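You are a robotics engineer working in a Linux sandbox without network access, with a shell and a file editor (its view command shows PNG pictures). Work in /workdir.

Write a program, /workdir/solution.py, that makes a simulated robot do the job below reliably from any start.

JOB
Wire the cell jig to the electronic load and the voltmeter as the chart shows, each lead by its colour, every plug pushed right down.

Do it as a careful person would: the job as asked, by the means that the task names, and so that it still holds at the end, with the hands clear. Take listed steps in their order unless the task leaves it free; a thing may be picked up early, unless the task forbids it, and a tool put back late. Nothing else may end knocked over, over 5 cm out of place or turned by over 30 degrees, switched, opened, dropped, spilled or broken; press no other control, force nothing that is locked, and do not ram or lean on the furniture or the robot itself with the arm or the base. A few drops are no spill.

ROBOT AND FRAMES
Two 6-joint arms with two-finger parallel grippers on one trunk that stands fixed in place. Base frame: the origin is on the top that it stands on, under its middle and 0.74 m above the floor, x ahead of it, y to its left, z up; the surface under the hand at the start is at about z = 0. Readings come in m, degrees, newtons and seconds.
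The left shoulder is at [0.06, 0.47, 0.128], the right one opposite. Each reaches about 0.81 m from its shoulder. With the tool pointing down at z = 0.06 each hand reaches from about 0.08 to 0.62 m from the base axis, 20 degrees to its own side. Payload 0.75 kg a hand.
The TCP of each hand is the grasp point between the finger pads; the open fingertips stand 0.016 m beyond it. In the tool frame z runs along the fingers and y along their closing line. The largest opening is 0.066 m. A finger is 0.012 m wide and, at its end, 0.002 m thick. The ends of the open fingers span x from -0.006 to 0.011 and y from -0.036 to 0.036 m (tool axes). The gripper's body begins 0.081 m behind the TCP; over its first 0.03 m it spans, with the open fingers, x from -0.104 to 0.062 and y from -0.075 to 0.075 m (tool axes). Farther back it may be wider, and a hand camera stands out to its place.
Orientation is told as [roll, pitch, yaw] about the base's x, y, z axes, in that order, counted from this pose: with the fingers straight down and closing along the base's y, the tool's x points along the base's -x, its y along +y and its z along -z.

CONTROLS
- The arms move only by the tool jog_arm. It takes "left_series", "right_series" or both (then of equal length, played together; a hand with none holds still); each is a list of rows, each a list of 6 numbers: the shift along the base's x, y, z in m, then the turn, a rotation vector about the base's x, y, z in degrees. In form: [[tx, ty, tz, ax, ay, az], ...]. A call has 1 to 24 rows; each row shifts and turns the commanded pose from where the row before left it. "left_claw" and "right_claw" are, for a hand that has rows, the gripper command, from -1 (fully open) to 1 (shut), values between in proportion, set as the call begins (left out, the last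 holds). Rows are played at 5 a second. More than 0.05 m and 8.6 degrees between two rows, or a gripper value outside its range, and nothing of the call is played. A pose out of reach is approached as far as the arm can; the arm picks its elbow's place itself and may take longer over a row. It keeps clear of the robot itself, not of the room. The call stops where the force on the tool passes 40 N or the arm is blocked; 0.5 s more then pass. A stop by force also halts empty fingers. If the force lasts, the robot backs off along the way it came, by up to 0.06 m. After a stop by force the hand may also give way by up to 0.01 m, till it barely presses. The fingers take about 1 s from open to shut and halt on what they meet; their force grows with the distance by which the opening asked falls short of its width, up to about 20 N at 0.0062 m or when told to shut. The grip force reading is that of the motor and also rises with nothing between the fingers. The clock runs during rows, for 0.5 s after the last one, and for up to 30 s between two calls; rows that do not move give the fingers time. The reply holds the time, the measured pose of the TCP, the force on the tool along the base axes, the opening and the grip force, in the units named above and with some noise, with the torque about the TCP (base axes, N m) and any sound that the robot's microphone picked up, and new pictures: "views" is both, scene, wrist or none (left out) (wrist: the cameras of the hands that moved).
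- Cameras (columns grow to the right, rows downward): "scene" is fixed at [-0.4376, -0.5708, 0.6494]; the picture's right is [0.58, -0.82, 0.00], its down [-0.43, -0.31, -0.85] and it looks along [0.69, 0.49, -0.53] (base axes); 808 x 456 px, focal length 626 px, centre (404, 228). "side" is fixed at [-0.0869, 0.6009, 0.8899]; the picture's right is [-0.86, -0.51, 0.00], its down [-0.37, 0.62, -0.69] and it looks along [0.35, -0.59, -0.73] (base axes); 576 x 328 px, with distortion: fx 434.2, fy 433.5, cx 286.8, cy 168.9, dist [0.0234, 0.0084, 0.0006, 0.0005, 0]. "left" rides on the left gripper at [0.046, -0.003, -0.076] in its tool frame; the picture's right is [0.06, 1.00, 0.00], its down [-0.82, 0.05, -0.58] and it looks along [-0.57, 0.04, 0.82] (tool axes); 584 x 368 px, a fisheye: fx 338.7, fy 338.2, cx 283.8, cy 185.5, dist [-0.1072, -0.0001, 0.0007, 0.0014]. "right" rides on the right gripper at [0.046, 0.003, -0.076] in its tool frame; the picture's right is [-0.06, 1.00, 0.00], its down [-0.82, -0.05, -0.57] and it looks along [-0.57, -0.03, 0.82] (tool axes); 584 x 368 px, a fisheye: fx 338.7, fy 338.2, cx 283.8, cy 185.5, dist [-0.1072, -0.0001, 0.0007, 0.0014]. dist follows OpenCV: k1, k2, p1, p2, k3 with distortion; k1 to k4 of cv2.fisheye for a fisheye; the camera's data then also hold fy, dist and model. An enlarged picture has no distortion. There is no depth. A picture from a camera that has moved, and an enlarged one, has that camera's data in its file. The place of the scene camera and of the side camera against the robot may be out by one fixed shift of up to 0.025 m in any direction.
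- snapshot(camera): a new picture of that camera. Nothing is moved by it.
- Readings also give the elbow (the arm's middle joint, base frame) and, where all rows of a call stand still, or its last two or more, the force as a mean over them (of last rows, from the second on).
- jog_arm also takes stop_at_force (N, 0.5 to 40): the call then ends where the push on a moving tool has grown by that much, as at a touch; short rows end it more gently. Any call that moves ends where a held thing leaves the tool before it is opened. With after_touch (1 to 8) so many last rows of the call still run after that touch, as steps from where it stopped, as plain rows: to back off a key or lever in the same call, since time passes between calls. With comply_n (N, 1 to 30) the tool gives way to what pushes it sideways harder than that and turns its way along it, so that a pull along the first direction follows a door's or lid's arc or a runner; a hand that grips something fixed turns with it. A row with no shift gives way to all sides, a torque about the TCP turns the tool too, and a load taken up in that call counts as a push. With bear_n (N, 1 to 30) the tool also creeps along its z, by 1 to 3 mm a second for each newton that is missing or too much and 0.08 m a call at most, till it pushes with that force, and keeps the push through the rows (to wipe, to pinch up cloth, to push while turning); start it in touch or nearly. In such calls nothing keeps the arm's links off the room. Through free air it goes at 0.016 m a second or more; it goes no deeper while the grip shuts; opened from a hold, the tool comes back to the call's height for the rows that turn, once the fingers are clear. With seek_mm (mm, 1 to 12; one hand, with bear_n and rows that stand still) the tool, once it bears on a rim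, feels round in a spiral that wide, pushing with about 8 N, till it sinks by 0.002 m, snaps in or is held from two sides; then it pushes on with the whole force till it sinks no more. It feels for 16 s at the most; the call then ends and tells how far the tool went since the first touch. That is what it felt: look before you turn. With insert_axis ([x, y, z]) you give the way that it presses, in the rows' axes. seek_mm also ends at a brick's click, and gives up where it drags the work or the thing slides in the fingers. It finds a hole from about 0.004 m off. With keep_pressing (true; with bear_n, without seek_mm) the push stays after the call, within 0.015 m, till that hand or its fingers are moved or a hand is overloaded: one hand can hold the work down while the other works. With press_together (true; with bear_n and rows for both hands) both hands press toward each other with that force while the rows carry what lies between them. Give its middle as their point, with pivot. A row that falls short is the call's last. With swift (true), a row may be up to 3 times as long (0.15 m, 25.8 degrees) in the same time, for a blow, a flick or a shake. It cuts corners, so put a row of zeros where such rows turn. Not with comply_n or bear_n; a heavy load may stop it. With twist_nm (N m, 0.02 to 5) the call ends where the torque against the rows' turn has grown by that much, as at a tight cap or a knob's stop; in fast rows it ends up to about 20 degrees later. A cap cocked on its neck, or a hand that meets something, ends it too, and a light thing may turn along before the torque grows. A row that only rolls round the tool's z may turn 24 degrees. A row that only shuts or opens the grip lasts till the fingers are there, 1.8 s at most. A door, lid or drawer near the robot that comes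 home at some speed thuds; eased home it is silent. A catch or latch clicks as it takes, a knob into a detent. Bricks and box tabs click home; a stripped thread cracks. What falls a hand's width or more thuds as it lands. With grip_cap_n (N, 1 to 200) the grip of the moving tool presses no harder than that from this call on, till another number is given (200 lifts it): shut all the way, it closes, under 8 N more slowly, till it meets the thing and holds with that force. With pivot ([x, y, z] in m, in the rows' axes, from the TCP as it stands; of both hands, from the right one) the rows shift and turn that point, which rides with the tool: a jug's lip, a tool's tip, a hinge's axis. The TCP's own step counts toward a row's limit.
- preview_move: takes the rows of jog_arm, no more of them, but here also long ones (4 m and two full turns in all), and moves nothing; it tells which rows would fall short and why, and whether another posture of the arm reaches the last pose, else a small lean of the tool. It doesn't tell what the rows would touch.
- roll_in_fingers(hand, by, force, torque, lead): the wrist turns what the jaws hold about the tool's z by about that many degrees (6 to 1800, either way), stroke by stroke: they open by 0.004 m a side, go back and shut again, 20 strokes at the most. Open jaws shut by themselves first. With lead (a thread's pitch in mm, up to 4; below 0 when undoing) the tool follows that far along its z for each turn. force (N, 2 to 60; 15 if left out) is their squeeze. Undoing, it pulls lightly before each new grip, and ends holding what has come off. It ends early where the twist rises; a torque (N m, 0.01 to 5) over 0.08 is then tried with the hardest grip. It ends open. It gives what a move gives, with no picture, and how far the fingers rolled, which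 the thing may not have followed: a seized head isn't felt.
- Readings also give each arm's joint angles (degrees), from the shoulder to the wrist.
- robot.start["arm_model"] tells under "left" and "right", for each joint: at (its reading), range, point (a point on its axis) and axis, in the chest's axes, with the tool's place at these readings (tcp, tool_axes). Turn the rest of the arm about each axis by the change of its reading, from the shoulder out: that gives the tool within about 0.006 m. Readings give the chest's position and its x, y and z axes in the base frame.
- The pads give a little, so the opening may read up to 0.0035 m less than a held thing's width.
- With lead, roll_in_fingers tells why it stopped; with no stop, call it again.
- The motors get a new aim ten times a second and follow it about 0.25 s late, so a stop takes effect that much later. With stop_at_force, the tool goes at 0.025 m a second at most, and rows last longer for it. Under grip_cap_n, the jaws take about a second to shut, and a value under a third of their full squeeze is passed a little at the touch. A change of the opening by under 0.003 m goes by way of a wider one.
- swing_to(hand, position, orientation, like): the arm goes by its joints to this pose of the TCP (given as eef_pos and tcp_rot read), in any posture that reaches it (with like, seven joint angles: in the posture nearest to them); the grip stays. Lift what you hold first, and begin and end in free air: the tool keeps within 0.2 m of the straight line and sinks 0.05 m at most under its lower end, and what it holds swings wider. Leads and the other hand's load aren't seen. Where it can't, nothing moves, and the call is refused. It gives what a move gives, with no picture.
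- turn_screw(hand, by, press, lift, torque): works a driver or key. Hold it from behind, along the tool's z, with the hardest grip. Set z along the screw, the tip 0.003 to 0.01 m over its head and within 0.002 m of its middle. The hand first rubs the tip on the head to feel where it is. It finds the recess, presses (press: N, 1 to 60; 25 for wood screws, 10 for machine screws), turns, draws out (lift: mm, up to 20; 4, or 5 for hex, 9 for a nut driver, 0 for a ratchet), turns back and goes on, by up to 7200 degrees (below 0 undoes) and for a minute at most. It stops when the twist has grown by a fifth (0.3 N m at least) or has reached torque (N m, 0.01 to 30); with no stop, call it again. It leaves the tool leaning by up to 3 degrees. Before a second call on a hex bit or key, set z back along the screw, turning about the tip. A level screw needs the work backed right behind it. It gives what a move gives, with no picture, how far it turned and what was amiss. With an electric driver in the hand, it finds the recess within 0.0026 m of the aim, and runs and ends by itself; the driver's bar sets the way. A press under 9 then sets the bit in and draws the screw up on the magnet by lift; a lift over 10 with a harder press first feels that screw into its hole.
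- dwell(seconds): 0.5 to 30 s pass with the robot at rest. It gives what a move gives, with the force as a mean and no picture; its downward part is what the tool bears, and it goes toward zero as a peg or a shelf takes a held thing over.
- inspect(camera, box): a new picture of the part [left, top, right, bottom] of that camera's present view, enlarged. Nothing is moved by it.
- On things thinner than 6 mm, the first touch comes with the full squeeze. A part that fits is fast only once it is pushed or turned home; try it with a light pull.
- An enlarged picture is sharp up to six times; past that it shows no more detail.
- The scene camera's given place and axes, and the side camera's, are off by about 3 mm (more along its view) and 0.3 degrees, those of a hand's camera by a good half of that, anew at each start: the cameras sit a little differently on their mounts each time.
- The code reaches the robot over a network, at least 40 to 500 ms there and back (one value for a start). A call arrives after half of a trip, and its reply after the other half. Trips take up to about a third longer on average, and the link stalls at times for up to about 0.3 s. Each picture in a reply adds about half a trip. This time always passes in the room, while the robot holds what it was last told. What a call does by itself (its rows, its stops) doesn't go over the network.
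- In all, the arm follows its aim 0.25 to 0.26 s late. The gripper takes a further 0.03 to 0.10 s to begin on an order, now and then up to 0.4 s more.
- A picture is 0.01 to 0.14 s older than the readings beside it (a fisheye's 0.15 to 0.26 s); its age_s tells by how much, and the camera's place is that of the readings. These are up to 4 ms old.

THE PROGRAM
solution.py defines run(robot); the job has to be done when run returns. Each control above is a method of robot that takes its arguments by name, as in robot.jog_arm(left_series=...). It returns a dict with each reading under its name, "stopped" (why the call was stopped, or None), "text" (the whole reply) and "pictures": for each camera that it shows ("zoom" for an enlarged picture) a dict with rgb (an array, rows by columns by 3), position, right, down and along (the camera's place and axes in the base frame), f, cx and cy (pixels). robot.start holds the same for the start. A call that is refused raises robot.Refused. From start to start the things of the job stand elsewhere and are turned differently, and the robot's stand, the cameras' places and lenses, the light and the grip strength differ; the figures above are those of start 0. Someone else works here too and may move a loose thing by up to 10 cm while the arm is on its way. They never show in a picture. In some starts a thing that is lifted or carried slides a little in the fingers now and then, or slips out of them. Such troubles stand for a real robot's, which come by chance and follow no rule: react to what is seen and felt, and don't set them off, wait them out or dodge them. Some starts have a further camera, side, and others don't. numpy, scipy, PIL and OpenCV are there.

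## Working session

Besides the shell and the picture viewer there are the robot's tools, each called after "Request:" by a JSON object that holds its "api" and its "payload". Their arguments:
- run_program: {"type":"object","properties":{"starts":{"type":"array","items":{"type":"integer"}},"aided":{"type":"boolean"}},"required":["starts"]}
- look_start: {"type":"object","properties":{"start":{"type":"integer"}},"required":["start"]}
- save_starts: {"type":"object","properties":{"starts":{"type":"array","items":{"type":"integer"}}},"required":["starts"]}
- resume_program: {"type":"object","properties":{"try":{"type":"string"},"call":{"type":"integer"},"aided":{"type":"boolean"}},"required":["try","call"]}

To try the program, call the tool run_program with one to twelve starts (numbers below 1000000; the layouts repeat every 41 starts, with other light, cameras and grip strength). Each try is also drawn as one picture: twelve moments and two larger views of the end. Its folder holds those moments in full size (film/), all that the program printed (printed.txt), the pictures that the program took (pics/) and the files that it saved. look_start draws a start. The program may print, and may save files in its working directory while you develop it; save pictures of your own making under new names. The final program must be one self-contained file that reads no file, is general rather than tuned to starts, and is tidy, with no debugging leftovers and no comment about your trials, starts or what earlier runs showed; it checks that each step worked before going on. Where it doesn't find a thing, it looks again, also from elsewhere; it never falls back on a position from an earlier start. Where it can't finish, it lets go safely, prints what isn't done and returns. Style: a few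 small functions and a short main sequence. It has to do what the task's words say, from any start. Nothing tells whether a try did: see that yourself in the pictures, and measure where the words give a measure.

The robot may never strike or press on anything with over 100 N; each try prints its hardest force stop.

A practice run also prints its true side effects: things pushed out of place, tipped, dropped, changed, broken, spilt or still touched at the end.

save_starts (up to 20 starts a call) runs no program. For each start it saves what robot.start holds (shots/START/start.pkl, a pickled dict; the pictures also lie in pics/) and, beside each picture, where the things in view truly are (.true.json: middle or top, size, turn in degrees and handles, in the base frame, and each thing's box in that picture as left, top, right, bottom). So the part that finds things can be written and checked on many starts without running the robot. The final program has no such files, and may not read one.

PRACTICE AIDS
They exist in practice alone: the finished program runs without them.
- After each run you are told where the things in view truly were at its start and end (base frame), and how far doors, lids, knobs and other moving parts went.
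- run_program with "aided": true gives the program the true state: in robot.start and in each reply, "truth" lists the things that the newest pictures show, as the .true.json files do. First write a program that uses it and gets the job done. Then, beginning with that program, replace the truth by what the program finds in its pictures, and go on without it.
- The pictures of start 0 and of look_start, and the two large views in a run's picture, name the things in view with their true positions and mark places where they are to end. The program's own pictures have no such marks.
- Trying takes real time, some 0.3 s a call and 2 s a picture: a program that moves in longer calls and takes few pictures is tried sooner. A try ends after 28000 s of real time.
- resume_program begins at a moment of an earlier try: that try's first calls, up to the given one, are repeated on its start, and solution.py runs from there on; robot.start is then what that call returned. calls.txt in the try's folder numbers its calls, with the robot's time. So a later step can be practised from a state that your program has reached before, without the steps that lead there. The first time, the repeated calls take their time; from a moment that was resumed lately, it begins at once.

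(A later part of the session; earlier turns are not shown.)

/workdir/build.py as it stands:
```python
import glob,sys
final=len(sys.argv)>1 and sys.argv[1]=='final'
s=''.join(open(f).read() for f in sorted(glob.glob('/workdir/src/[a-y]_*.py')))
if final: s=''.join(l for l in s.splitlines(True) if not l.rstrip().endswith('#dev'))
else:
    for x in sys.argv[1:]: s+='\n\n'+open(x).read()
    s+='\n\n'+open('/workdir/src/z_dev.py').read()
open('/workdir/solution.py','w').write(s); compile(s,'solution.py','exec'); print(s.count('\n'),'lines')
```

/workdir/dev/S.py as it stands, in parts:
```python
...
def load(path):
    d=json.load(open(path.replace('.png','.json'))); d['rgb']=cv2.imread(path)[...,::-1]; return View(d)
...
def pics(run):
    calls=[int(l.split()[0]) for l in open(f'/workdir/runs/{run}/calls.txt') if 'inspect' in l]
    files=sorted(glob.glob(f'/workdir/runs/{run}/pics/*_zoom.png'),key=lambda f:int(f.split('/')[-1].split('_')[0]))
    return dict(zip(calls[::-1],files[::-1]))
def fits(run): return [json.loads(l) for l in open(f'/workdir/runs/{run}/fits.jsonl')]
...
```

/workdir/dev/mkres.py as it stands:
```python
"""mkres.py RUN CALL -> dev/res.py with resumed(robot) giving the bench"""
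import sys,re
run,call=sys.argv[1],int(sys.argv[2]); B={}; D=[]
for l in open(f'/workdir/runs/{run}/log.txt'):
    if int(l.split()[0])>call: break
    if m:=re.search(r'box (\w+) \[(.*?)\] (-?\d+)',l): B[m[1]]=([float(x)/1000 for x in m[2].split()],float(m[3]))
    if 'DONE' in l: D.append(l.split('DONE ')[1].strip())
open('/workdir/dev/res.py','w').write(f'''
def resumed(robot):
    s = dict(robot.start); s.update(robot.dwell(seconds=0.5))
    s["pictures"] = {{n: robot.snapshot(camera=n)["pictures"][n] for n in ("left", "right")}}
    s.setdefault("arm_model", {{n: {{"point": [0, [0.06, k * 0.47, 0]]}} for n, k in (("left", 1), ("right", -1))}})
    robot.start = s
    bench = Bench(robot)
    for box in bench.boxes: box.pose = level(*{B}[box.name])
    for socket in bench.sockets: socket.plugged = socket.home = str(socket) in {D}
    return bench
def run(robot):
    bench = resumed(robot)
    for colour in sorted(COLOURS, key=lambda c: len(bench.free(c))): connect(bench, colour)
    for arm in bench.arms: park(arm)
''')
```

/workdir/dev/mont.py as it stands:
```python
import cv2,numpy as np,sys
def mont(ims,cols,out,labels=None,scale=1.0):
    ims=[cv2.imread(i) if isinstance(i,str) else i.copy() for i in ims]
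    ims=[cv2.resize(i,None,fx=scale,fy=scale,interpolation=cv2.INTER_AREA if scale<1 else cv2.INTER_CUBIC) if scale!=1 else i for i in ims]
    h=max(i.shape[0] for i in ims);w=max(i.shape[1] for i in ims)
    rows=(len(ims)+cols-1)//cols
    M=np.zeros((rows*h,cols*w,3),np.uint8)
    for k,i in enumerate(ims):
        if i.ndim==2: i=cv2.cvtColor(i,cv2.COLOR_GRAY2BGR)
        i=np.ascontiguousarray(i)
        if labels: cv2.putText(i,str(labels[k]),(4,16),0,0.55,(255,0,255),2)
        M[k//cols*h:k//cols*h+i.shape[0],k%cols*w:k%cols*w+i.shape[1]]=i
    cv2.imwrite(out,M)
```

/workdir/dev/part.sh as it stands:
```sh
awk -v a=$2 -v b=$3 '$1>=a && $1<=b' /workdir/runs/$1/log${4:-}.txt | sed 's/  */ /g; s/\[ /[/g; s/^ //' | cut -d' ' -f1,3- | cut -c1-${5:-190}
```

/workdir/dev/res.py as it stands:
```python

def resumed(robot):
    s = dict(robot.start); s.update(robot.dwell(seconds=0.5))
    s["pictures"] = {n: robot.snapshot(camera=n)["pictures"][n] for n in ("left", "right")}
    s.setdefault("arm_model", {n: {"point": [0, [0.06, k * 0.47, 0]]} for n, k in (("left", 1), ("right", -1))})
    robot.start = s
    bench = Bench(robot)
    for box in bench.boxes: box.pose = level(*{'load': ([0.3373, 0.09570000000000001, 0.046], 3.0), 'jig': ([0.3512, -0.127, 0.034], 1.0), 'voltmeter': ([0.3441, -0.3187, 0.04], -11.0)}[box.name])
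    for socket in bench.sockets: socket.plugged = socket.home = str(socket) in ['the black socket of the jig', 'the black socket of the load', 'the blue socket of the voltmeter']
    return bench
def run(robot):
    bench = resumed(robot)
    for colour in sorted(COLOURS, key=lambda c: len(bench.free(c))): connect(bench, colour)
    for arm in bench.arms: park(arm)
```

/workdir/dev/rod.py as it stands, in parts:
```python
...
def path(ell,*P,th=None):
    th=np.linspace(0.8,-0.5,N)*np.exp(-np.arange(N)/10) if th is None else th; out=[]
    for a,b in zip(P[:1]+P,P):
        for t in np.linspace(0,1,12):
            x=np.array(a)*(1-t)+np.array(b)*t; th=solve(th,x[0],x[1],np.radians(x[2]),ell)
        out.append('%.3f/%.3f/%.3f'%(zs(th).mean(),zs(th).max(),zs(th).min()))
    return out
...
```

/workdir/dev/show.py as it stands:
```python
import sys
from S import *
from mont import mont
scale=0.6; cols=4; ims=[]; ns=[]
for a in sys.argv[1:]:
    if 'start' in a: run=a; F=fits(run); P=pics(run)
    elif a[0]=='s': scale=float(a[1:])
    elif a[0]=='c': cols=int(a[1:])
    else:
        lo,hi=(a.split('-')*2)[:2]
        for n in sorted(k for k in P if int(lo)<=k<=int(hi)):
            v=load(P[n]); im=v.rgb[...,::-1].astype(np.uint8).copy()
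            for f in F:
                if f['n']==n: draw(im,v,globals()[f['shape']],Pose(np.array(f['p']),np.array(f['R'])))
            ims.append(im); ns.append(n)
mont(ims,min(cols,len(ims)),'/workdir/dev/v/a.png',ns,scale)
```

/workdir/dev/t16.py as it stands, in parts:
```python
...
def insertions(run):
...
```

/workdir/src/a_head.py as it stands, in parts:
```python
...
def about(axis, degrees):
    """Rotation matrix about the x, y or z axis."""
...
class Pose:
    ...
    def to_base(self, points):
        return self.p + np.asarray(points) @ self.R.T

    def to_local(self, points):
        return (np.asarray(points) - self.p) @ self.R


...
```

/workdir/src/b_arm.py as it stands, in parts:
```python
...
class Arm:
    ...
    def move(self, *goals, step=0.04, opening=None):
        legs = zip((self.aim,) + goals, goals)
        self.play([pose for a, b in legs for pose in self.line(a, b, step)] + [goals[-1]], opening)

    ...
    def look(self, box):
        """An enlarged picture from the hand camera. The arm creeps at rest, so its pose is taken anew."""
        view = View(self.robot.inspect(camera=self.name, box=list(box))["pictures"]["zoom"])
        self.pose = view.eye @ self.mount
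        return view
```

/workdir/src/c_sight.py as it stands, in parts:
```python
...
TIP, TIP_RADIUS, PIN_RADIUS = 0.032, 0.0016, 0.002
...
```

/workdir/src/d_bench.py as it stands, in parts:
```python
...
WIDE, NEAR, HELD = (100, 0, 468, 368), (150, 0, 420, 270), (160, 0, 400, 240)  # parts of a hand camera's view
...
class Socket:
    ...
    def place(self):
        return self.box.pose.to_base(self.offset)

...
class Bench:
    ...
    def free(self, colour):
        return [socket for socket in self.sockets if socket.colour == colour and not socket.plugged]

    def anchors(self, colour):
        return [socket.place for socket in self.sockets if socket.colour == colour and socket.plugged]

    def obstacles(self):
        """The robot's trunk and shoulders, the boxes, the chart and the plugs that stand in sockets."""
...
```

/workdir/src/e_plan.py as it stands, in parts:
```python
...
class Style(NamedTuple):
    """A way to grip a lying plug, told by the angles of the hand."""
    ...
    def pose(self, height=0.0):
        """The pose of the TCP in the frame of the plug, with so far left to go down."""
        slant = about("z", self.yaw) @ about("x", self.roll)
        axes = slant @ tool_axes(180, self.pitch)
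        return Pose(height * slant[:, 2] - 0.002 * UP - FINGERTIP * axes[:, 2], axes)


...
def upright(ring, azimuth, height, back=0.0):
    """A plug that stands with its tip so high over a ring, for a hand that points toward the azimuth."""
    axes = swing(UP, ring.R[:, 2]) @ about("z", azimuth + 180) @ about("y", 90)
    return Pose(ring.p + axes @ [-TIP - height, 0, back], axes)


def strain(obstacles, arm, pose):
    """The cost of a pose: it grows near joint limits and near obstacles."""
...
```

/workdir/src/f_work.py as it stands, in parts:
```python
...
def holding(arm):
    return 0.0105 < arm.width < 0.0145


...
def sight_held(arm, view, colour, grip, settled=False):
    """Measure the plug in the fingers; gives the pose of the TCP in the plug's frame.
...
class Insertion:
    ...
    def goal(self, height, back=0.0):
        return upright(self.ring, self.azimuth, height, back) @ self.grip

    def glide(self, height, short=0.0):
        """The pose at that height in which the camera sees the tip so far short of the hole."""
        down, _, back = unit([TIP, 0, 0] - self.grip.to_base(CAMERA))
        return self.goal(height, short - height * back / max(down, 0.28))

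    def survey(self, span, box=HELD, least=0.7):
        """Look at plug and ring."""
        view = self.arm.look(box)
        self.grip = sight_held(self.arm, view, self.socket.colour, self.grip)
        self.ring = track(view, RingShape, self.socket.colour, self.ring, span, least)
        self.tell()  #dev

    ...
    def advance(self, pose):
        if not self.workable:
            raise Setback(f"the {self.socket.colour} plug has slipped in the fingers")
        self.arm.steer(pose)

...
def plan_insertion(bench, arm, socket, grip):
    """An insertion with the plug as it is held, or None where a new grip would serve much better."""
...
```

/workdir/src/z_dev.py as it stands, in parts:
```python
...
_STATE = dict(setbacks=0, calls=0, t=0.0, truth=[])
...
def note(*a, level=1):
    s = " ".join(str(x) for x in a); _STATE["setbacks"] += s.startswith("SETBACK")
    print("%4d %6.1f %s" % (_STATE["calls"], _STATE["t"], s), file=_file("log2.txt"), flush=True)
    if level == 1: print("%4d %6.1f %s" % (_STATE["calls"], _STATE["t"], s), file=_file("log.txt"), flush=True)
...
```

View /workdir/dev/v/a.png

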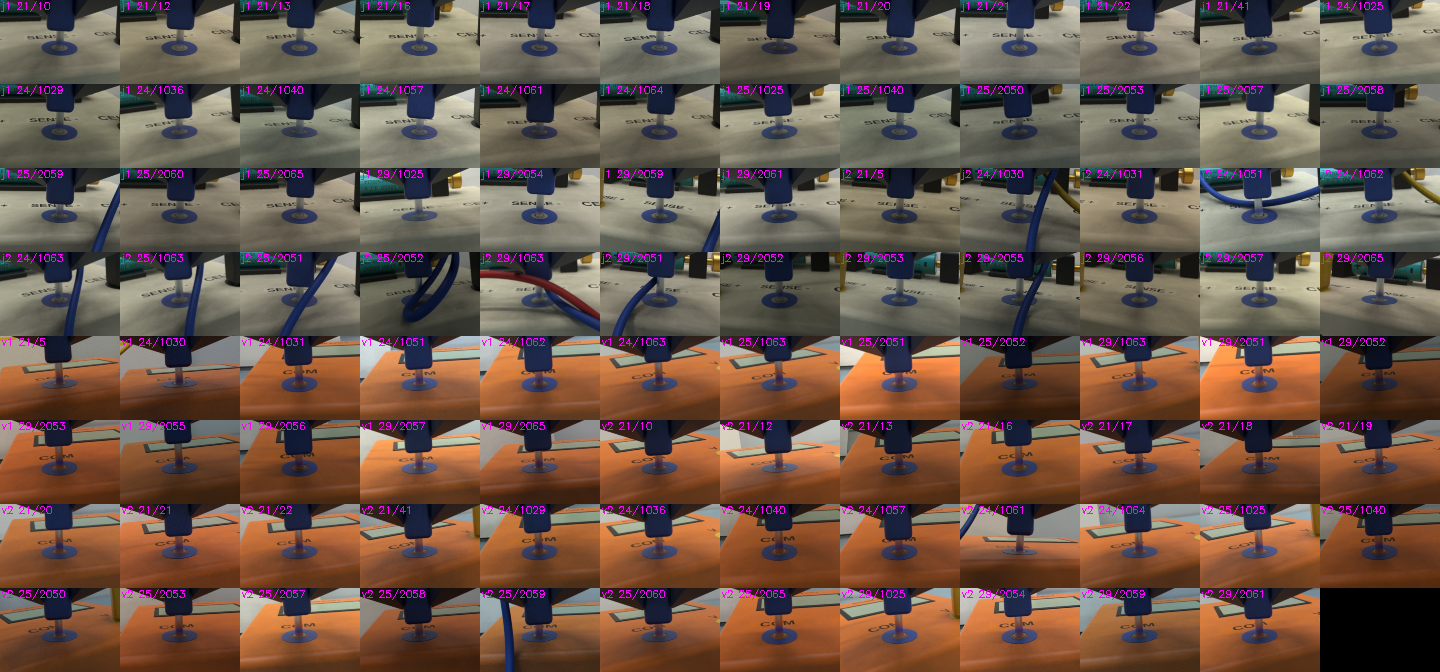

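```bash
cd /workdir/dev && python t16.py 021,024,025,029 "colour=='red'" && cp v/a.png v/b.png && python t16.py 021,024,025,029 "colour in ('black','yellow') and box=='jig'"
```

```text
(no output)
```

View /workdir/dev/v/b.png

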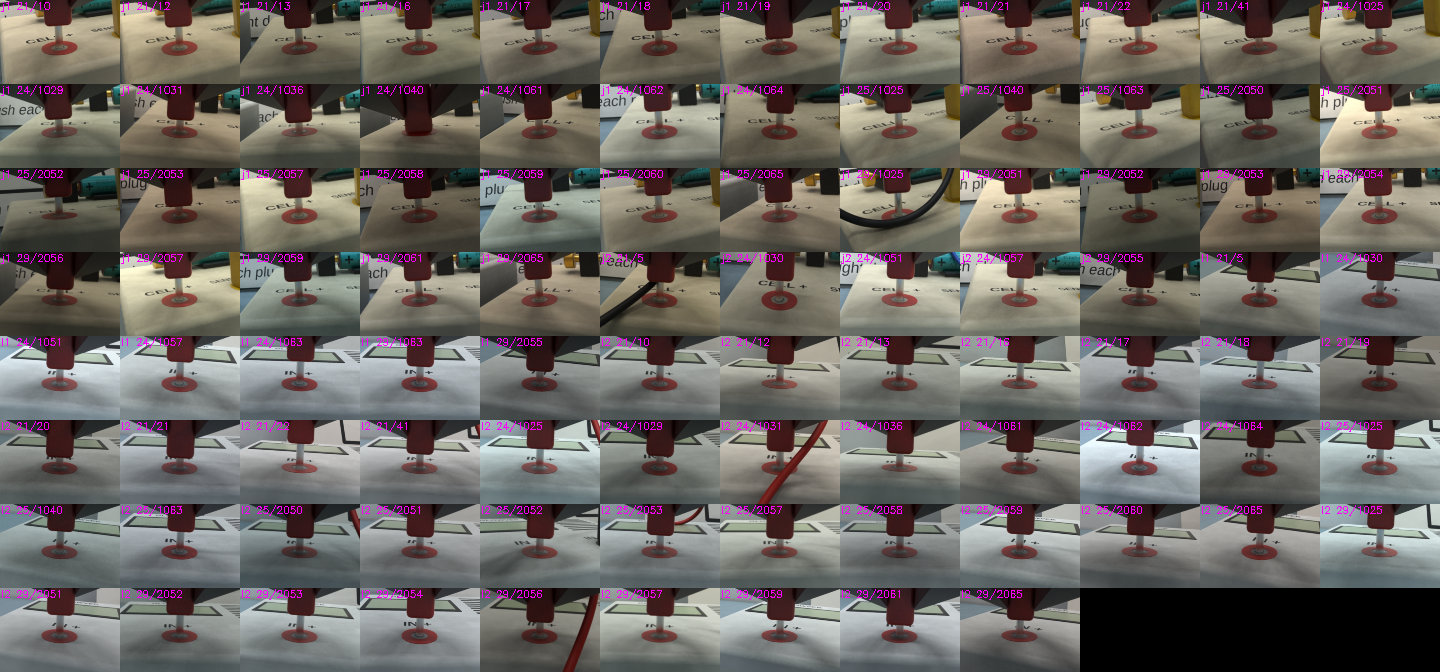

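View /workdir/dev/v/a.png

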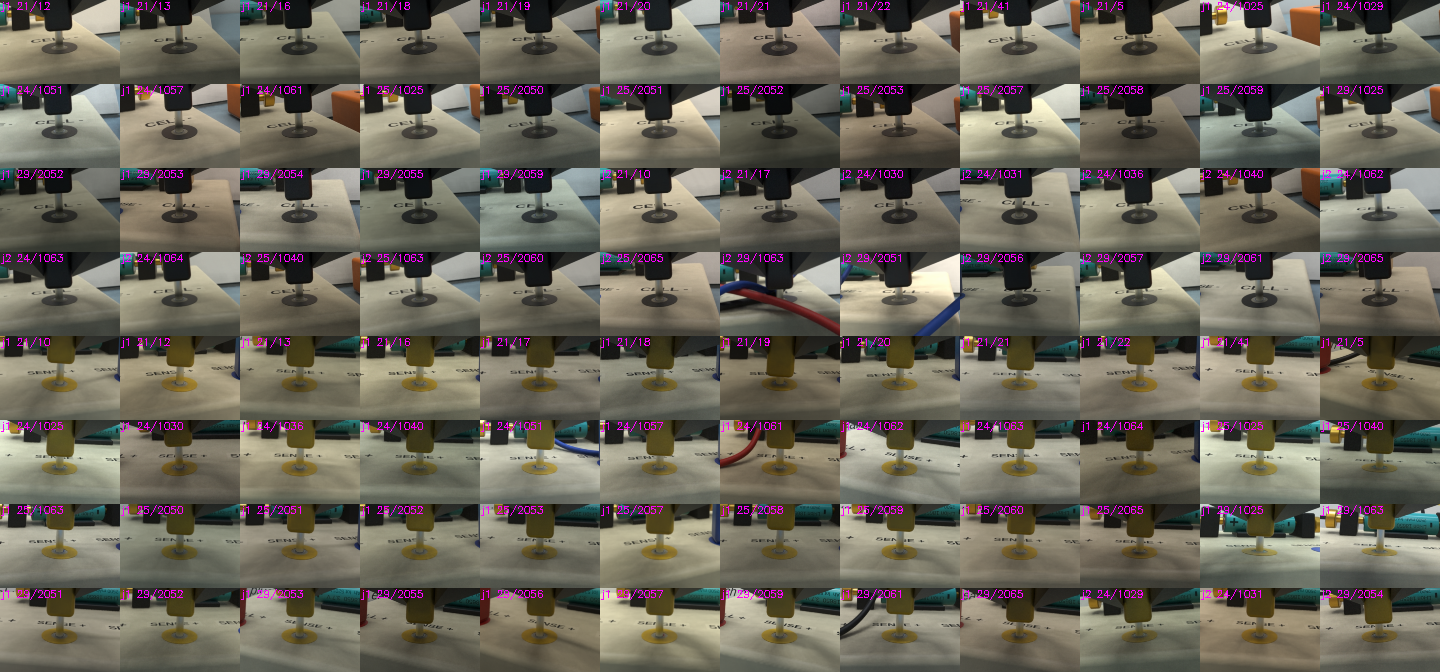

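```bash
cd /workdir/dev && cat > x7.py <<'E'
def lead(tag, colour):
    return tag + str([(t["centre"], t["top_z"]) for t in _STATE["truth"] if t["name"] == colour + " test lead"])
# waypoints: (height, back, away-from-anchor, nod, roll)
TRIALS = [[], [(0.2,0.06,0,0,0)], [(0.045,0.2,0,0,0)], [(0.045,0.17,-0.08,0,0)], [(0.14,0.08,0.03,-20,0)],
          [(0.16,0.04,0.12,0,50),(0.08,0.04,0.08,0,20)], [(0.15,-0.05,0.03,40,0)], [(0.045,0.08,-0.08,0,0)],
          [(0.15,0.2,0,0,0),(0.15,0.17,-0.12,0,0),(0.03,0.15,-0.08,0,0)], [(0.08,0.04,0.12,0,0)], [(0.2,0.06,0.02,0,0),(0.1,0.06,0.1,0,0)], []]
COLOUR = "blue"
def run(robot):
    bench = resumed(robot); arm = next(a for a in bench.arms if holding(a)); socket = bench.free(COLOUR)[0]
    ins = plan_insertion(bench, arm, socket, Style().pose())
    start = arm.aim; A = bench.anchors(COLOUR)[0]; sg = np.sign(socket.place[1] - A[1])
    for k, ways in enumerate(TRIALS):
        W = []
        for h, back, dy, nod, roll in ways:
            best = None
            for daz in (0, -20, 20, -40, 40):
                P = upright(ins.ring, ins.azimuth + daz, h, 0)
                w = Pose(P.p + [-back, sg * dy, 0], about("x", sg * roll) @ P.R @ about("y", -nod)) @ ins.grip
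                c = strain(bench.obstacles(), arm, w) + abs(daz) / 8
                if best is None or c < best[0]: best = (c, w)
            W.append(best)
        if any(c > 30 for c, _ in W): note("trial", k, "unreachable"); continue
        try:
            arm.move(*[w for _, w in W], ins.glide(0.045, short=-0.025))
            if k == 0:
                ins.survey(0.08, WIDE, 0.5)
            ins.advance(ins.glide(0.032, -0.016))
            if k < 2:
                with suppress(Setback): ins.survey(0.03)
            ins.advance(ins.glide(0.012, 0.016)); ins.advance(ins.goal(0.035, back=0.025)); ins.advance(ins.goal(0.03)); ins.advance(ins.goal(0.005))
            ins.grip = sight_held(arm, arm.look(WIDE), COLOUR, ins.grip, True); note("trial", k, lead(f"{ways} ", COLOUR))
        except Setback as s: note("trial", k, s)
        arm.move(ins.goal(0.06, 0.07), start)
E
python mkres.py 029_start2051 179 && cd .. && python build.py dev/res.py dev/x7.py && grep -n "held q" runs/024_start1051/log.txt runs/025_start2051/log.txt runs/024_start1030/log.txt runs/025_start2052/log.txt -A1 | grep "insert the blue socket of the jig"
```

```text
1329 lines
runs/024_start1051/log.txt-92- 181  214.6  insert the blue socket of the jig cost 0.1 az -10 easiest 0.3
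runs/025_start2051/log.txt-88- 175  236.7  insert the blue socket of the jig cost 0.3 az -20 easiest 0.3
runs/024_start1030/log.txt-195- 383  472.3  insert the blue socket of the jig cost 0.9 az 5 easiest 0.5
runs/025_start2052/log.txt-94- 199  283.3  insert the blue socket of the jig cost 0.3 az -15 easiest 0.3
```

Request:
{"api": "resume_program", "payload": {"try": "029_start2051", "call": 179, "aided": true}}

```text
start 2051: the program ran to its end; ended at 447 s after 98 calls; force stops 0; side effects: blue test plug is still touched; picture: runs/030_start2051/film.png
truly, at the start (base frame, m): red test lead middle [0.257, -0.024, 0.003]; red banana plug middle [0.254, 0.2, 0.007], turned -97.0 degrees; red banana plug middle [0.26, -0.247, 0.007], turned -98.0 degrees; black test lead middle [0.306, -0.119, 0.003]; black banana plug middle [0.322, 0.099, 0.011], turned -133.0 degrees; black banana plug middle [0.314, -0.34, 0.007], turned 161.0 degrees; yellow test lead middle [0.181, -0.034, 0.003]; yellow banana plug middle [0.203, 0.188, 0.007], turned -103.0 degrees; yellow banana plug middle [0.159, -0.257, 0.007], turned -104.0 degrees; blue test lead middle [0.318, -0.042, 0.004]; blue banana plug middle [0.317, 0.181, 0.007], turned -89.0 degrees; blue banana plug middle [0.327, -0.264, 0.007], turned 115.0 degrees; electronic load middle [0.44, 0.2, 0.023], turned -95.0 degrees; cell test jig middle [0.442, -0.025, 0.029], turned -90.0 degrees; bench voltmeter middle [0.428, -0.233, 0.02], turned -88.0 degrees; wiring chart middle [0.631, -0.007, 0.133], turned -90.0 degrees
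truly, at the end (base frame, m): red test lead middle [0.257, -0.024, 0.003]; red banana plug middle [0.254, 0.2, 0.007], turned -97.0 degrees; red banana plug middle [0.26, -0.247, 0.007], turned -109.0 degrees; black test lead middle [0.348, -0.101, 0.01]; black banana plug middle [0.337, 0.119, 0.007], turned 50.0 degrees; black banana plug middle [0.321, -0.321, 0.007], turned -160.0 degrees; yellow test lead middle [0.42, -0.143, 0.143]; yellow banana plug middle [0.4, -0.003, 0.046], turned -179.0 degrees; yellow banana plug middle [0.387, -0.26, 0.052], turned 0.0 degrees; blue test lead middle [0.353, -0.05, 0.059]; blue banana plug middle [0.319, 0.149, 0.092], turned -81.0 degrees; blue banana plug middle [0.385, -0.21, 0.052], turned 1.0 degrees; electronic load middle [0.44, 0.2, 0.023], turned -95.0 degrees; cell test jig middle [0.442, -0.025, 0.029], turned -90.0 degrees; green terminal plug middle [0.325, 0.433, 0.019], turned -90.0 degrees; cell sensing card middle [0.383, 0.433, 0.026], turned -90.0 degrees
```

```bash
cd /workdir/dev && cat > t17.py <<'E'
import sys,re
from S import *
from mont import mont
run=sys.argv[1]; P=pics(run); ims=[]; labs=[]
for l in open(f'/workdir/runs/{run}/log.txt'):
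    if ' trial ' in l:
        print(l.strip()[10:]); n=int(l.split()[0])
        if '[(' in l and n in P: ims.append(cv2.imread(P[n])[:400][::-1,::-1]); labs.append(l.split()[3])
mont(ims,4,'v/a.png',labs,0.55)
E
python t17.py 030_start2051
```

```text
trial 0 [] [([0.387, -0.098, 0.057], 0.117)]
trial 1 [(0.2, 0.06, 0, 0, 0)] [([0.388, -0.098, 0.059], 0.12)]
trial 2 [(0.045, 0.2, 0, 0, 0)] [([0.388, -0.102, 0.056], 0.117)]
trial 3 [(0.045, 0.17, -0.08, 0, 0)] [([0.39, -0.104, 0.056], 0.118)]
trial 4 [(0.14, 0.08, 0.03, -20, 0)] [([0.389, -0.101, 0.058], 0.12)]
trial 5 [(0.16, 0.04, 0.12, 0, 50), (0.08, 0.04, 0.08, 0, 20)] [([0.408, -0.089, 0.078], 0.123)]
trial 6 unreachable
trial 7 [(0.045, 0.08, -0.08, 0, 0)] [([0.39, -0.095, 0.059], 0.116)]
trial 8 [(0.15, 0.2, 0, 0, 0), (0.15, 0.17, -0.12, 0, 0), (0.03, 0.15, -0.08, 0, 0)] [([0.389, -0.101, 0.057], 0.117)]
trial 9 [(0.08, 0.04, 0.12, 0, 0)] [([0.407, -0.089, 0.078], 0.123)]
trial 10 [(0.2, 0.06, 0.02, 0, 0), (0.1, 0.06, 0.1, 0, 0)] [([0.405, -0.088, 0.077], 0.125)]
trial 11 [] [([0.393, -0.093, 0.065], 0.12)]Traceback (most recent call last):
  File "/workdir/dev/t17.py", line 9, in <module>
    mont(ims,4,'v/a.png',labs,0.55)
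    ~~~~^^^^^^^^^^^^^^^^^^^^^^^^^^^
  File "/workdir/dev/mont.py", line 5, in mont
    h=max(i.shape[0] for i in ims);w=max(i.shape[1] for i in ims)
ValueError: max() iterable argument is empty
```

View /workdir/dev/v/a.png

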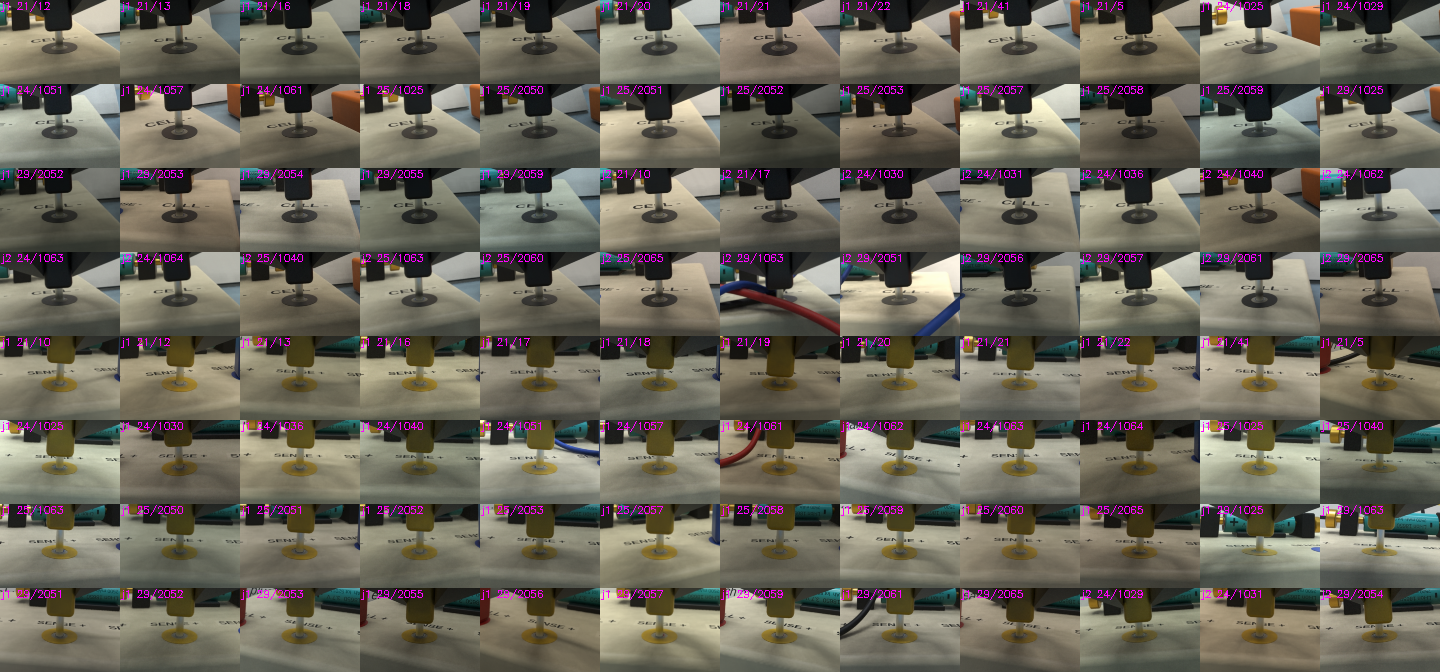

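```bash
cd /workdir/dev && sed -i 's/n=int(l.split()\[0\])/n=int(l.split()[0])+int(sys.argv[2])/' t17.py && python t17.py 030_start2051 179 >/dev/null
```

```text
(no output)
```

View /workdir/dev/v/a.png

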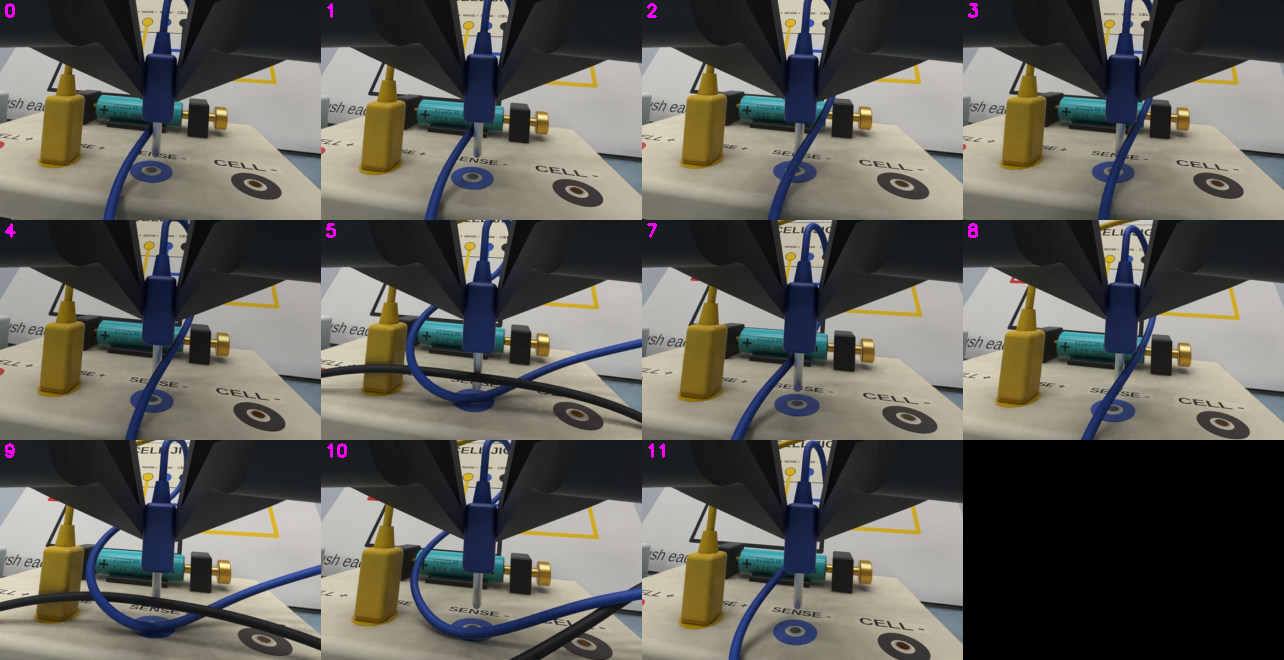

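```bash
cd /workdir && ls runs/029_start2051/pics | tail -5; ls runs/029_start2051/film; cat runs/029_start2051/printed.txt | head; ls shots | head -50 | tr '\n' ' '; python - <<'E'
import json,glob
f=sorted(glob.glob('/workdir/shots/1/pics/*scene*.true.json'))[0]
for t in json.load(open(f)): print(t)
E
```

```text
486_zoom.png
488_zoom.json
488_zoom.png
498_zoom.json
498_zoom.png
00_0s.png
01_24s.png
02_63s.png
03_86s.png
04_111s.png
05_142s.png
06_201s.png
07_251s.png
08_312s.png
09_386s.png
10_537s.png
11_617s.png
0 1 10 11 12 13 14 15 16 17 18 19 2 20 21 22 23 24 25 26 27 28 29 3 30 31 32 33 34 35 36 37 38 39 4 5 6 7 8 9 time_s
things
```

```bash
cd /workdir && python - <<'E'
import json,glob
for s in (1,2,38,26,5):
    f=sorted(glob.glob(f'/workdir/shots/{s}/pics/*scene*.true.json'))[0]
    for t in json.load(open(f))['things']:
        if 'blue' in t['name'] or (s==1 and 'yellow' in t['name']): print(s,t)
E
```

```text
1 {'name': 'yellow test lead', 'centre': [0.181, -0.034, 0.003], 'corners': [[0.162, -0.23, 0.007], [0.162, -0.23, 0.007], [0.2, 0.16, 0.007], [0.2, 0.16, 0.007]], 'top_z': 0.007, 'box': [242, 140, 376, 289]}
1 {'name': 'yellow banana plug', 'centre': [0.203, 0.188, 0.007], 'size': [0.014, 0.014, 0.057], 'yaw': -103.0, 'tilt': 90, 'foot_top_z': [0.0, 0.014], 'box': [374, 124, 391, 142]}
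1 {'name': 'yellow banana plug', 'centre': [0.159, -0.257, 0.007], 'size': [0.014, 0.014, 0.057], 'yaw': -104.0, 'tilt': 90, 'foot_top_z': [0.0, 0.014], 'box': [215, 288, 244, 318]}
1 {'name': 'blue test lead', 'centre': [0.318, -0.042, 0.004], 'corners': [[0.318, 0.153, 0.007], [0.325, -0.237, 0.007], [0.325, -0.237, 0.007], [0.318, 0.153, 0.007]], 'top_z': 0.007, 'box': [338, 158, 434, 329]}
1 {'name': 'blue banana plug', 'centre': [0.317, 0.181, 0.007], 'size': [0.014, 0.014, 0.057], 'yaw': -89.0, 'tilt': 90, 'foot_top_z': [0.0, 0.014], 'box': [432, 140, 444, 160]}
1 {'name': 'blue banana plug', 'centre': [0.327, -0.264, 0.007], 'size': [0.014, 0.014, 0.057], 'yaw': 115.0, 'tilt': 90, 'foot_top_z': [0.0, 0.014], 'box': [323, 328, 341, 365]}
2 {'name': 'blue test lead', 'centre': [0.243, -0.168, 0.003], 'corners': [[0.245, 0.028, 0.007], [0.24, -0.364, 0.007], [0.24, -0.364, 0.007], [0.245, 0.028, 0.007]], 'top_z': 0.007, 'box': [457, 205, 589, 310]}
2 {'name': 'blue banana plug', 'centre': [0.246, 0.055, 0.007], 'size': [0.014, 0.014, 0.057], 'yaw': -98.0, 'tilt': 90, 'foot_top_z': [0.0, 0.014], 'box': [433, 308, 458, 329]}
2 {'name': 'blue banana plug', 'centre': [0.24, -0.392, 0.007], 'size': [0.014, 0.014, 0.057], 'yaw': -99.0, 'tilt': 90, 'foot_top_z': [0.0, 0.014], 'box': [587, 192, 604, 207]}
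2 {'name': 'blue relay', 'centre': [0.333, 0.413, 0.024], 'size': [0.023, 0.016, 0.033], 'yaw': -90.0, 'tilt': 0, 'foot_top_z': [0.007, 0.04]}
38 {'name': 'blue test lead', 'centre': [0.216, -0.198, 0.003], 'corners': [[0.199, -0.393, 0.007], [0.199, -0.393, 0.007], [0.233, -0.003, 0.007], [0.233, -0.003, 0.007]], 'top_z': 0.007, 'box': [288, 192, 437, 384]}
38 {'name': 'blue banana plug', 'centre': [0.236, 0.025, 0.007], 'size': [0.014, 0.014, 0.057], 'yaw': -119.0, 'tilt': 90, 'foot_top_z': [0.0, 0.014], 'box': [435, 172, 453, 194]}
38 {'name': 'blue banana plug', 'centre': [0.197, -0.42, 0.007], 'size': [0.014, 0.014, 0.057], 'yaw': -127.0, 'tilt': 90, 'foot_top_z': [0.0, 0.014], 'box': [257, 383, 290, 424]}
26 {'name': 'blue test lead', 'centre': [0.296, 0.023, 0.004], 'corners': [[0.291, 0.216, 0.007], [0.3, -0.171, 0.007], [0.3, -0.171, 0.007], [0.291, 0.216, 0.007]], 'top_z': 0.007, 'box': [425, 150, 461, 300]}
26 {'name': 'blue banana plug', 'centre': [0.291, 0.243, 0.007], 'size': [0.014, 0.014, 0.057], 'yaw': 160.0, 'tilt': 90, 'foot_top_z': [0.0, 0.014], 'box': [457, 135, 466, 151]}
26 {'name': 'blue banana plug', 'centre': [0.295, -0.198, 0.007], 'size': [0.014, 0.014, 0.057], 'yaw': -51.0, 'tilt': 90, 'foot_top_z': [0.0, 0.014], 'box': [408, 299, 427, 330]}
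5 {'name': 'blue test lead', 'centre': [0.227, -0.064, 0.003], 'corners': [[0.2, 0.129, 0.007], [0.257, -0.257, 0.007], [0.257, -0.257, 0.007], [0.2, 0.129, 0.007]], 'top_z': 0.007, 'box': [349, 237, 570, 338]}
5 {'name': 'blue banana plug', 'centre': [0.197, 0.157, 0.007], 'size': [0.014, 0.014, 0.057], 'yaw': -145.0, 'tilt': 90, 'foot_top_z': [0.0, 0.014], 'box': [322, 224, 351, 240]}
5 {'name': 'blue banana plug', 'centre': [0.261, -0.284, 0.007], 'size': [0.014, 0.014, 0.057], 'yaw': -158.0, 'tilt': 90, 'foot_top_z': [0.0, 0.014], 'box': [569, 335, 608, 355]}
```

View /workdir/runs/029_start2051/film/11_617s.png

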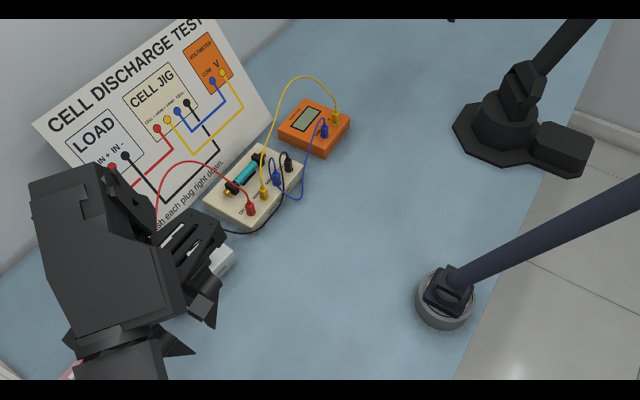

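```bash
cd /workdir/dev && cat > t18.py <<'E'
from t16 import *
H=dict(jig=0.046,load=0.058,voltmeter=0.052)
I=[i for r in sys.argv[1].split(',') for d in sorted(glob.glob(f'/workdir/runs/{r}_start*')) for i in insertions(os.path.basename(d))]
good=[];nolook=0
for i in I:
    after=[l for l in i['looks'] if l[0]>i['pushed']]
    if not after or after[-1][0]!=i.get('done'): nolook+=1; print('no final look',i['run'],i['colour'],i['box'],i.get('done'),len(after))
    for n,q,tip,l in after:
        m=re.search(r'TRUE \[.*?, .*?, (.*?)\] tilt (\d+)',l); z=round(1000*(float(m[1])-H[i['box']])) if m else None
        if z==0: good.append((tip[2],q,np.hypot(*tip[:2])))
        if z!=0 or tip[2]>-16.2: print(i['run'],n,i['colour'],i['box'],'q',q,tip,'true',z,'DONE' if n==i.get('done') else '')
g=np.array(good); print(len(I),nolook,len(g)); print(np.percentile(g,[0,1,5,25,50,75,95,99,100],axis=0).T)
E
python t18.py 021,024,025,029
```

```text
no final look 021_start13 black jig 69 0
021_start5 241 red jig q 0.49 [0.9, -0.1, -15.1] true 2 DONE
024_start1030 213 red jig q 0.57 [0.1, -0.1, -16.6] true 2 DONE
no final look 025_start2052 blue jig 228 0
025_start2065 281 red jig q 0.59 [-1.6, -0.1, -16.6] true 1 DONE
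no final look 029_start1025 red jig 282 0
no final look 029_start1063 blue jig 294 3
029_start1063 254 blue jig q 0.39 [-2.6, -0.1, -14.3] true 2 
029_start1063 266 blue jig q 0.44 [-2.0, -0.0, -13.5] true 2 
029_start1063 277 blue jig q 0.41 [-0.9, -0.3, -14.8] true 1 
no final look 029_start1063 black jig 413 0
029_start2051 206 blue jig q 0.49 [-0.4, 0.0, -15.2] true 1 
029_start2051 223 blue jig q 0.51 [-0.7, 0.0, -16.2] true 1 DONE
no final look 029_start2057 black load 358 0
379 6 369
[[-18.6    -17.5    -17.3    -17.2    -17.1    -17.     -16.9    -16.7    -16.7   ]
 [  0.32     0.4072   0.51     0.56     0.59     0.61     0.65     0.6632   0.68  ]
 [  0.       0.       0.1      0.2236   0.5      0.9      1.5093   2.1712   4.5891]]
```

```bash
cd /workdir/dev && cat > t19.py <<'E'
from t16 import *
I=[i for r in sys.argv[1].split(',') for d in sorted(glob.glob(f'/workdir/runs/{r}_start*')) for i in insertions(os.path.basename(d))]
out=[];cache={}
for i in I:
    F=cache.setdefault(i['run'],None) or fits(i['run']); cache[i['run']]=F
    n0=[l[0] for l in i['looks'] if l[0]<i['pushed']][-1]; n1=i['pushed']+2
    try:
        r0=[f for f in F if f['n']==n0 and f['shape']=='RingShape'][-1]; p1=[f for f in F if f['n']==n1 and f['shape']=='HeldShape'][-1]; r1=[f for f in F if f['n']==n1 and f['shape']=='RingShape'][-1]
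    except IndexError: print('none',i['run'],i['colour'],i['box']); continue
    P=lambda f:Pose(np.array(f['p']),np.array(f['R']))
    t=P(p1).to_base([TIP,0,0]); a,b=P(r0).to_local(t)[2]*1000,P(r1).to_local(t)[2]*1000
    if r1['q']<0.4 or b>-16.65: print(i['run'],n1,i['colour'],i['box'],'kin %.1f seen %.1f q%.2f'%(a,b,r1['q']))
    else: out.append(a)
print(np.percentile(out,[0,1,5,25,50,75,95,99,100]))
E
python t19.py 021,024,025,029
```

```text
021_start13 69 black jig kin -17.1 seen -14.9 q0.28
021_start21 129 black load kin -18.2 seen -17.5 q0.32
021_start5 241 red jig kin -15.7 seen -15.1 q0.49
024_start1030 213 red jig kin -15.0 seen -16.6 q0.57
024_start1031 213 red load kin -16.6 seen -16.7 q0.36
025_start2051 208 blue jig kin -16.7 seen -17.2 q0.38
025_start2052 228 blue jig kin -17.4 seen -16.1 q0.22
025_start2065 281 red jig kin -15.4 seen -16.6 q0.59
029_start1025 282 red jig kin -18.3 seen -19.9 q0.15
029_start1063 243 blue jig kin -15.5 seen -14.4 q0.29
029_start1063 413 black jig kin -15.5 seen -17.6 q0.28
029_start2051 206 blue jig kin -15.1 seen -15.2 q0.49
029_start2055 409 blue jig kin -17.2 seen -18.3 q0.34
029_start2057 358 black load kin -16.8 seen -17.3 q0.15
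[-18.3319 -17.945  -17.6955 -17.2893 -17.0111 -16.7335 -16.3405 -16.0855 -15.3819]
```

```bash
cd /workdir && grep -c "retry: regrip" runs/0[12]*/log.txt | grep -v ":0"; sh dev/part.sh 029_start1063 461 560 "" 170 | head -60; cd dev && python show.py 029_start1063 478-535 s0.45 c5
```

```text
runs/016_start23/log.txt:3
runs/016_start38/log.txt:1
runs/016_start43/log.txt:1
runs/016_start9/log.txt:1
runs/020_start41/log.txt:1
runs/022_start32/log.txt:2
runs/022_start37/log.txt:4
runs/022_start5/log.txt:4
runs/029_start1063/log.txt:4
runs/029_start2051/log.txt:1
467 plugs red 0 [305.9 -218.9 7.0] -141 q0.67
467 option the red socket of the jig right 5.2 5.2
467 pick right cost 5.2 (85, -8, 0) [305.9 -218.9 7.0]
469 lying q0.73 [300.0 -212.6 9.0] ypr[-139 22.0 -2.7] fingertip at [-40.8 5.0 97.0] F [0.5 0.2 4.5] TRUE [0.295, -0.215, 0.013] tilt 65
469 pick right cost 2.9 (116, -16, 0) [300.0 -212.6 7.0]
471 lying q0.77 [297.5 -212.9 8.8] ypr[-139 25.7 -8.1] fingertip at [-5.7 -8.3 52.8] F [0.6 1.7 4.2] TRUE [0.295, -0.215, 0.013] tilt 65
474 lying q0.74 [295.5 -211.4 9.7] ypr[-139 24.1 -9.1] fingertip at [-1.1 0.5 14.2] F [0.5 1.5 3.5] TRUE [0.295, -0.215, 0.013] tilt 65
476 lying q0.75 [294.9 -211.0 9.8] ypr[-139 23.6 -9.1] fingertip at [3.0 1.2 -2.2] F [-4.9 -6.3 2.3] TRUE [0.295, -0.215, 0.013] tilt 65
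477 closed w 12.9 miss [3.0 0.8 -0.4]
479 held q0.52 tip[0.9 1.8 -3.2] ypr[-2 10.1 -0.0]
479 insert the red socket of the jig cost 0.6 az -25 easiest 0.3
481 ins q0.99 tip [-137.8 -13.1 48.3] tilt [-39.5 -1.2] held q0.35 tip[-4.4 1.9 3.7] ypr[-1 51.7 -1.8] F [0. -15.7 0.2] TRUE [0.246, -0.021, 0.099] tilt 46
481 retry: the red plug has slipped in the fingers
482 spot cost 0.9
482 lay down at [160.0 -90.0 6.9] ypr[-130 0.0 0.0]
484 touched [2.2 -5.9 10.1]
487 SETBACK could not line the plug up with the red socket of the jig
489 box jig [358.9 -126.4 34.0] by one ring
491 box jig [352.2 -125.8 34.0] by one ring
493 plugs red 0 [169.8 -86.5 7.0] -161 q0.61
493 option the red socket of the jig right 0.6 0.6
493 pick right cost 0.3 (121, 0, 0) [169.8 -86.5 7.0]
497 SETBACK lost sight of the red plug
502 plugs red 1 [169.7 -84.8 7.0] -162 q0.58
502 option the red socket of the jig left 0.6 0.6
502 pick left cost 0.3 (121, 0, 0) [169.7 -84.8 7.0]
506 SETBACK lost sight of the red plug
509 plugs red 0 [170.1 -83.8 7.0] -162 q0.61
509 option the red socket of the jig left 2.1 2.1
509 pick left cost 1.9 (126, 8, 0) [170.1 -83.8 7.0]
514 SETBACK lost sight of the red plug
517 plugs red 0 [169.2 -84.7 7.0] -162 q0.59
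517 option the red socket of the jig right 2.1 2.1
517 pick right cost 1.8 (126, 8, 0) [169.2 -84.7 7.0]
521 SETBACK lost sight of the red plug
523 plugs red 0 [169.6 -84.7 6.9] -162 q0.60
523 option the red socket of the jig left 3.7 3.7
523 pick left cost 3.5 (126, 8, 7) [169.6 -84.7 6.9]
527 retry: cable [216.2 -85.1 6.9] (100, 180, 0) 12
536 touched [0.5 -5.6 16.5]
538 closed w 0.0 at [221.4 -86.5 6.9]
540 SETBACK no grip on the red cable
544 plugs red 0 [175.3 -79.6 7.0] -154 q0.62
544 option the red socket of the jig right 3.8 3.8
544 pick right cost 3.5 (121, -8, 0) [175.3 -79.6 7.0]
548 SETBACK lost sight of the red plug
549 END wall 2370 cpu 56
```

View /workdir/dev/v/a.png

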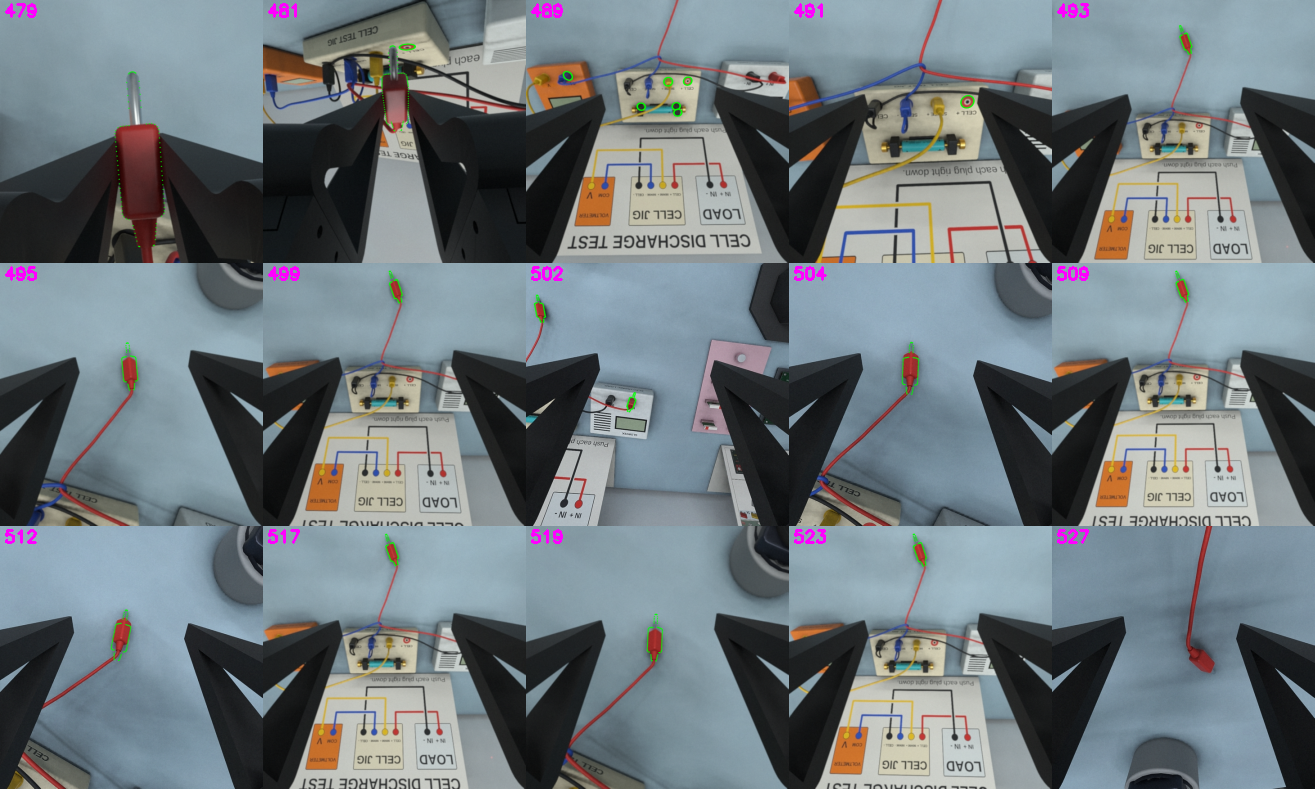

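```bash
cd /workdir && grep -E "plugs |crossings" runs/029_start1063/log.txt | head -8; cd dev && python - <<'E'
from S import *
from mont import mont
import re
run='029_start1063';P=pics(run)
ns=[int(l.split()[0]) for l in open(f'/workdir/runs/{run}/log.txt') if 'plugs ' in l or 'crossings' in l][:6]
mont([P[n] for n in ns],3,'v/a.png',ns,0.75)
E
```

```text
  29   42.4 crossings {'red': 2}
  35   53.5 plugs yellow 1 [150.4 -268.9 7.0] -91 q0.81 [211.8 161.8 7.0] 79 q0.67
  86  124.2 plugs yellow 0 [134.6 -291.0 6.9] -162 q0.78
 138  196.1 plugs blue 2 [221.6 23.7 7.0] 82 q0.62 [199.4 -426.5 7.0] -96 q0.62
 180  257.2 plugs blue 1 [218.1 2.2 7.0] 80 q0.64
 199  288.9 plugs blue 1 [216.3 -1.2 7.0] 85 q0.60
 309  444.4 plugs black 3 [286.0 -370.9 7.0] -93 q0.66 [274.3 76.9 7.0] 87 q0.57
 359  515.0 plugs black 2 [294.2 -261.4 7.0] -103 q0.57
```

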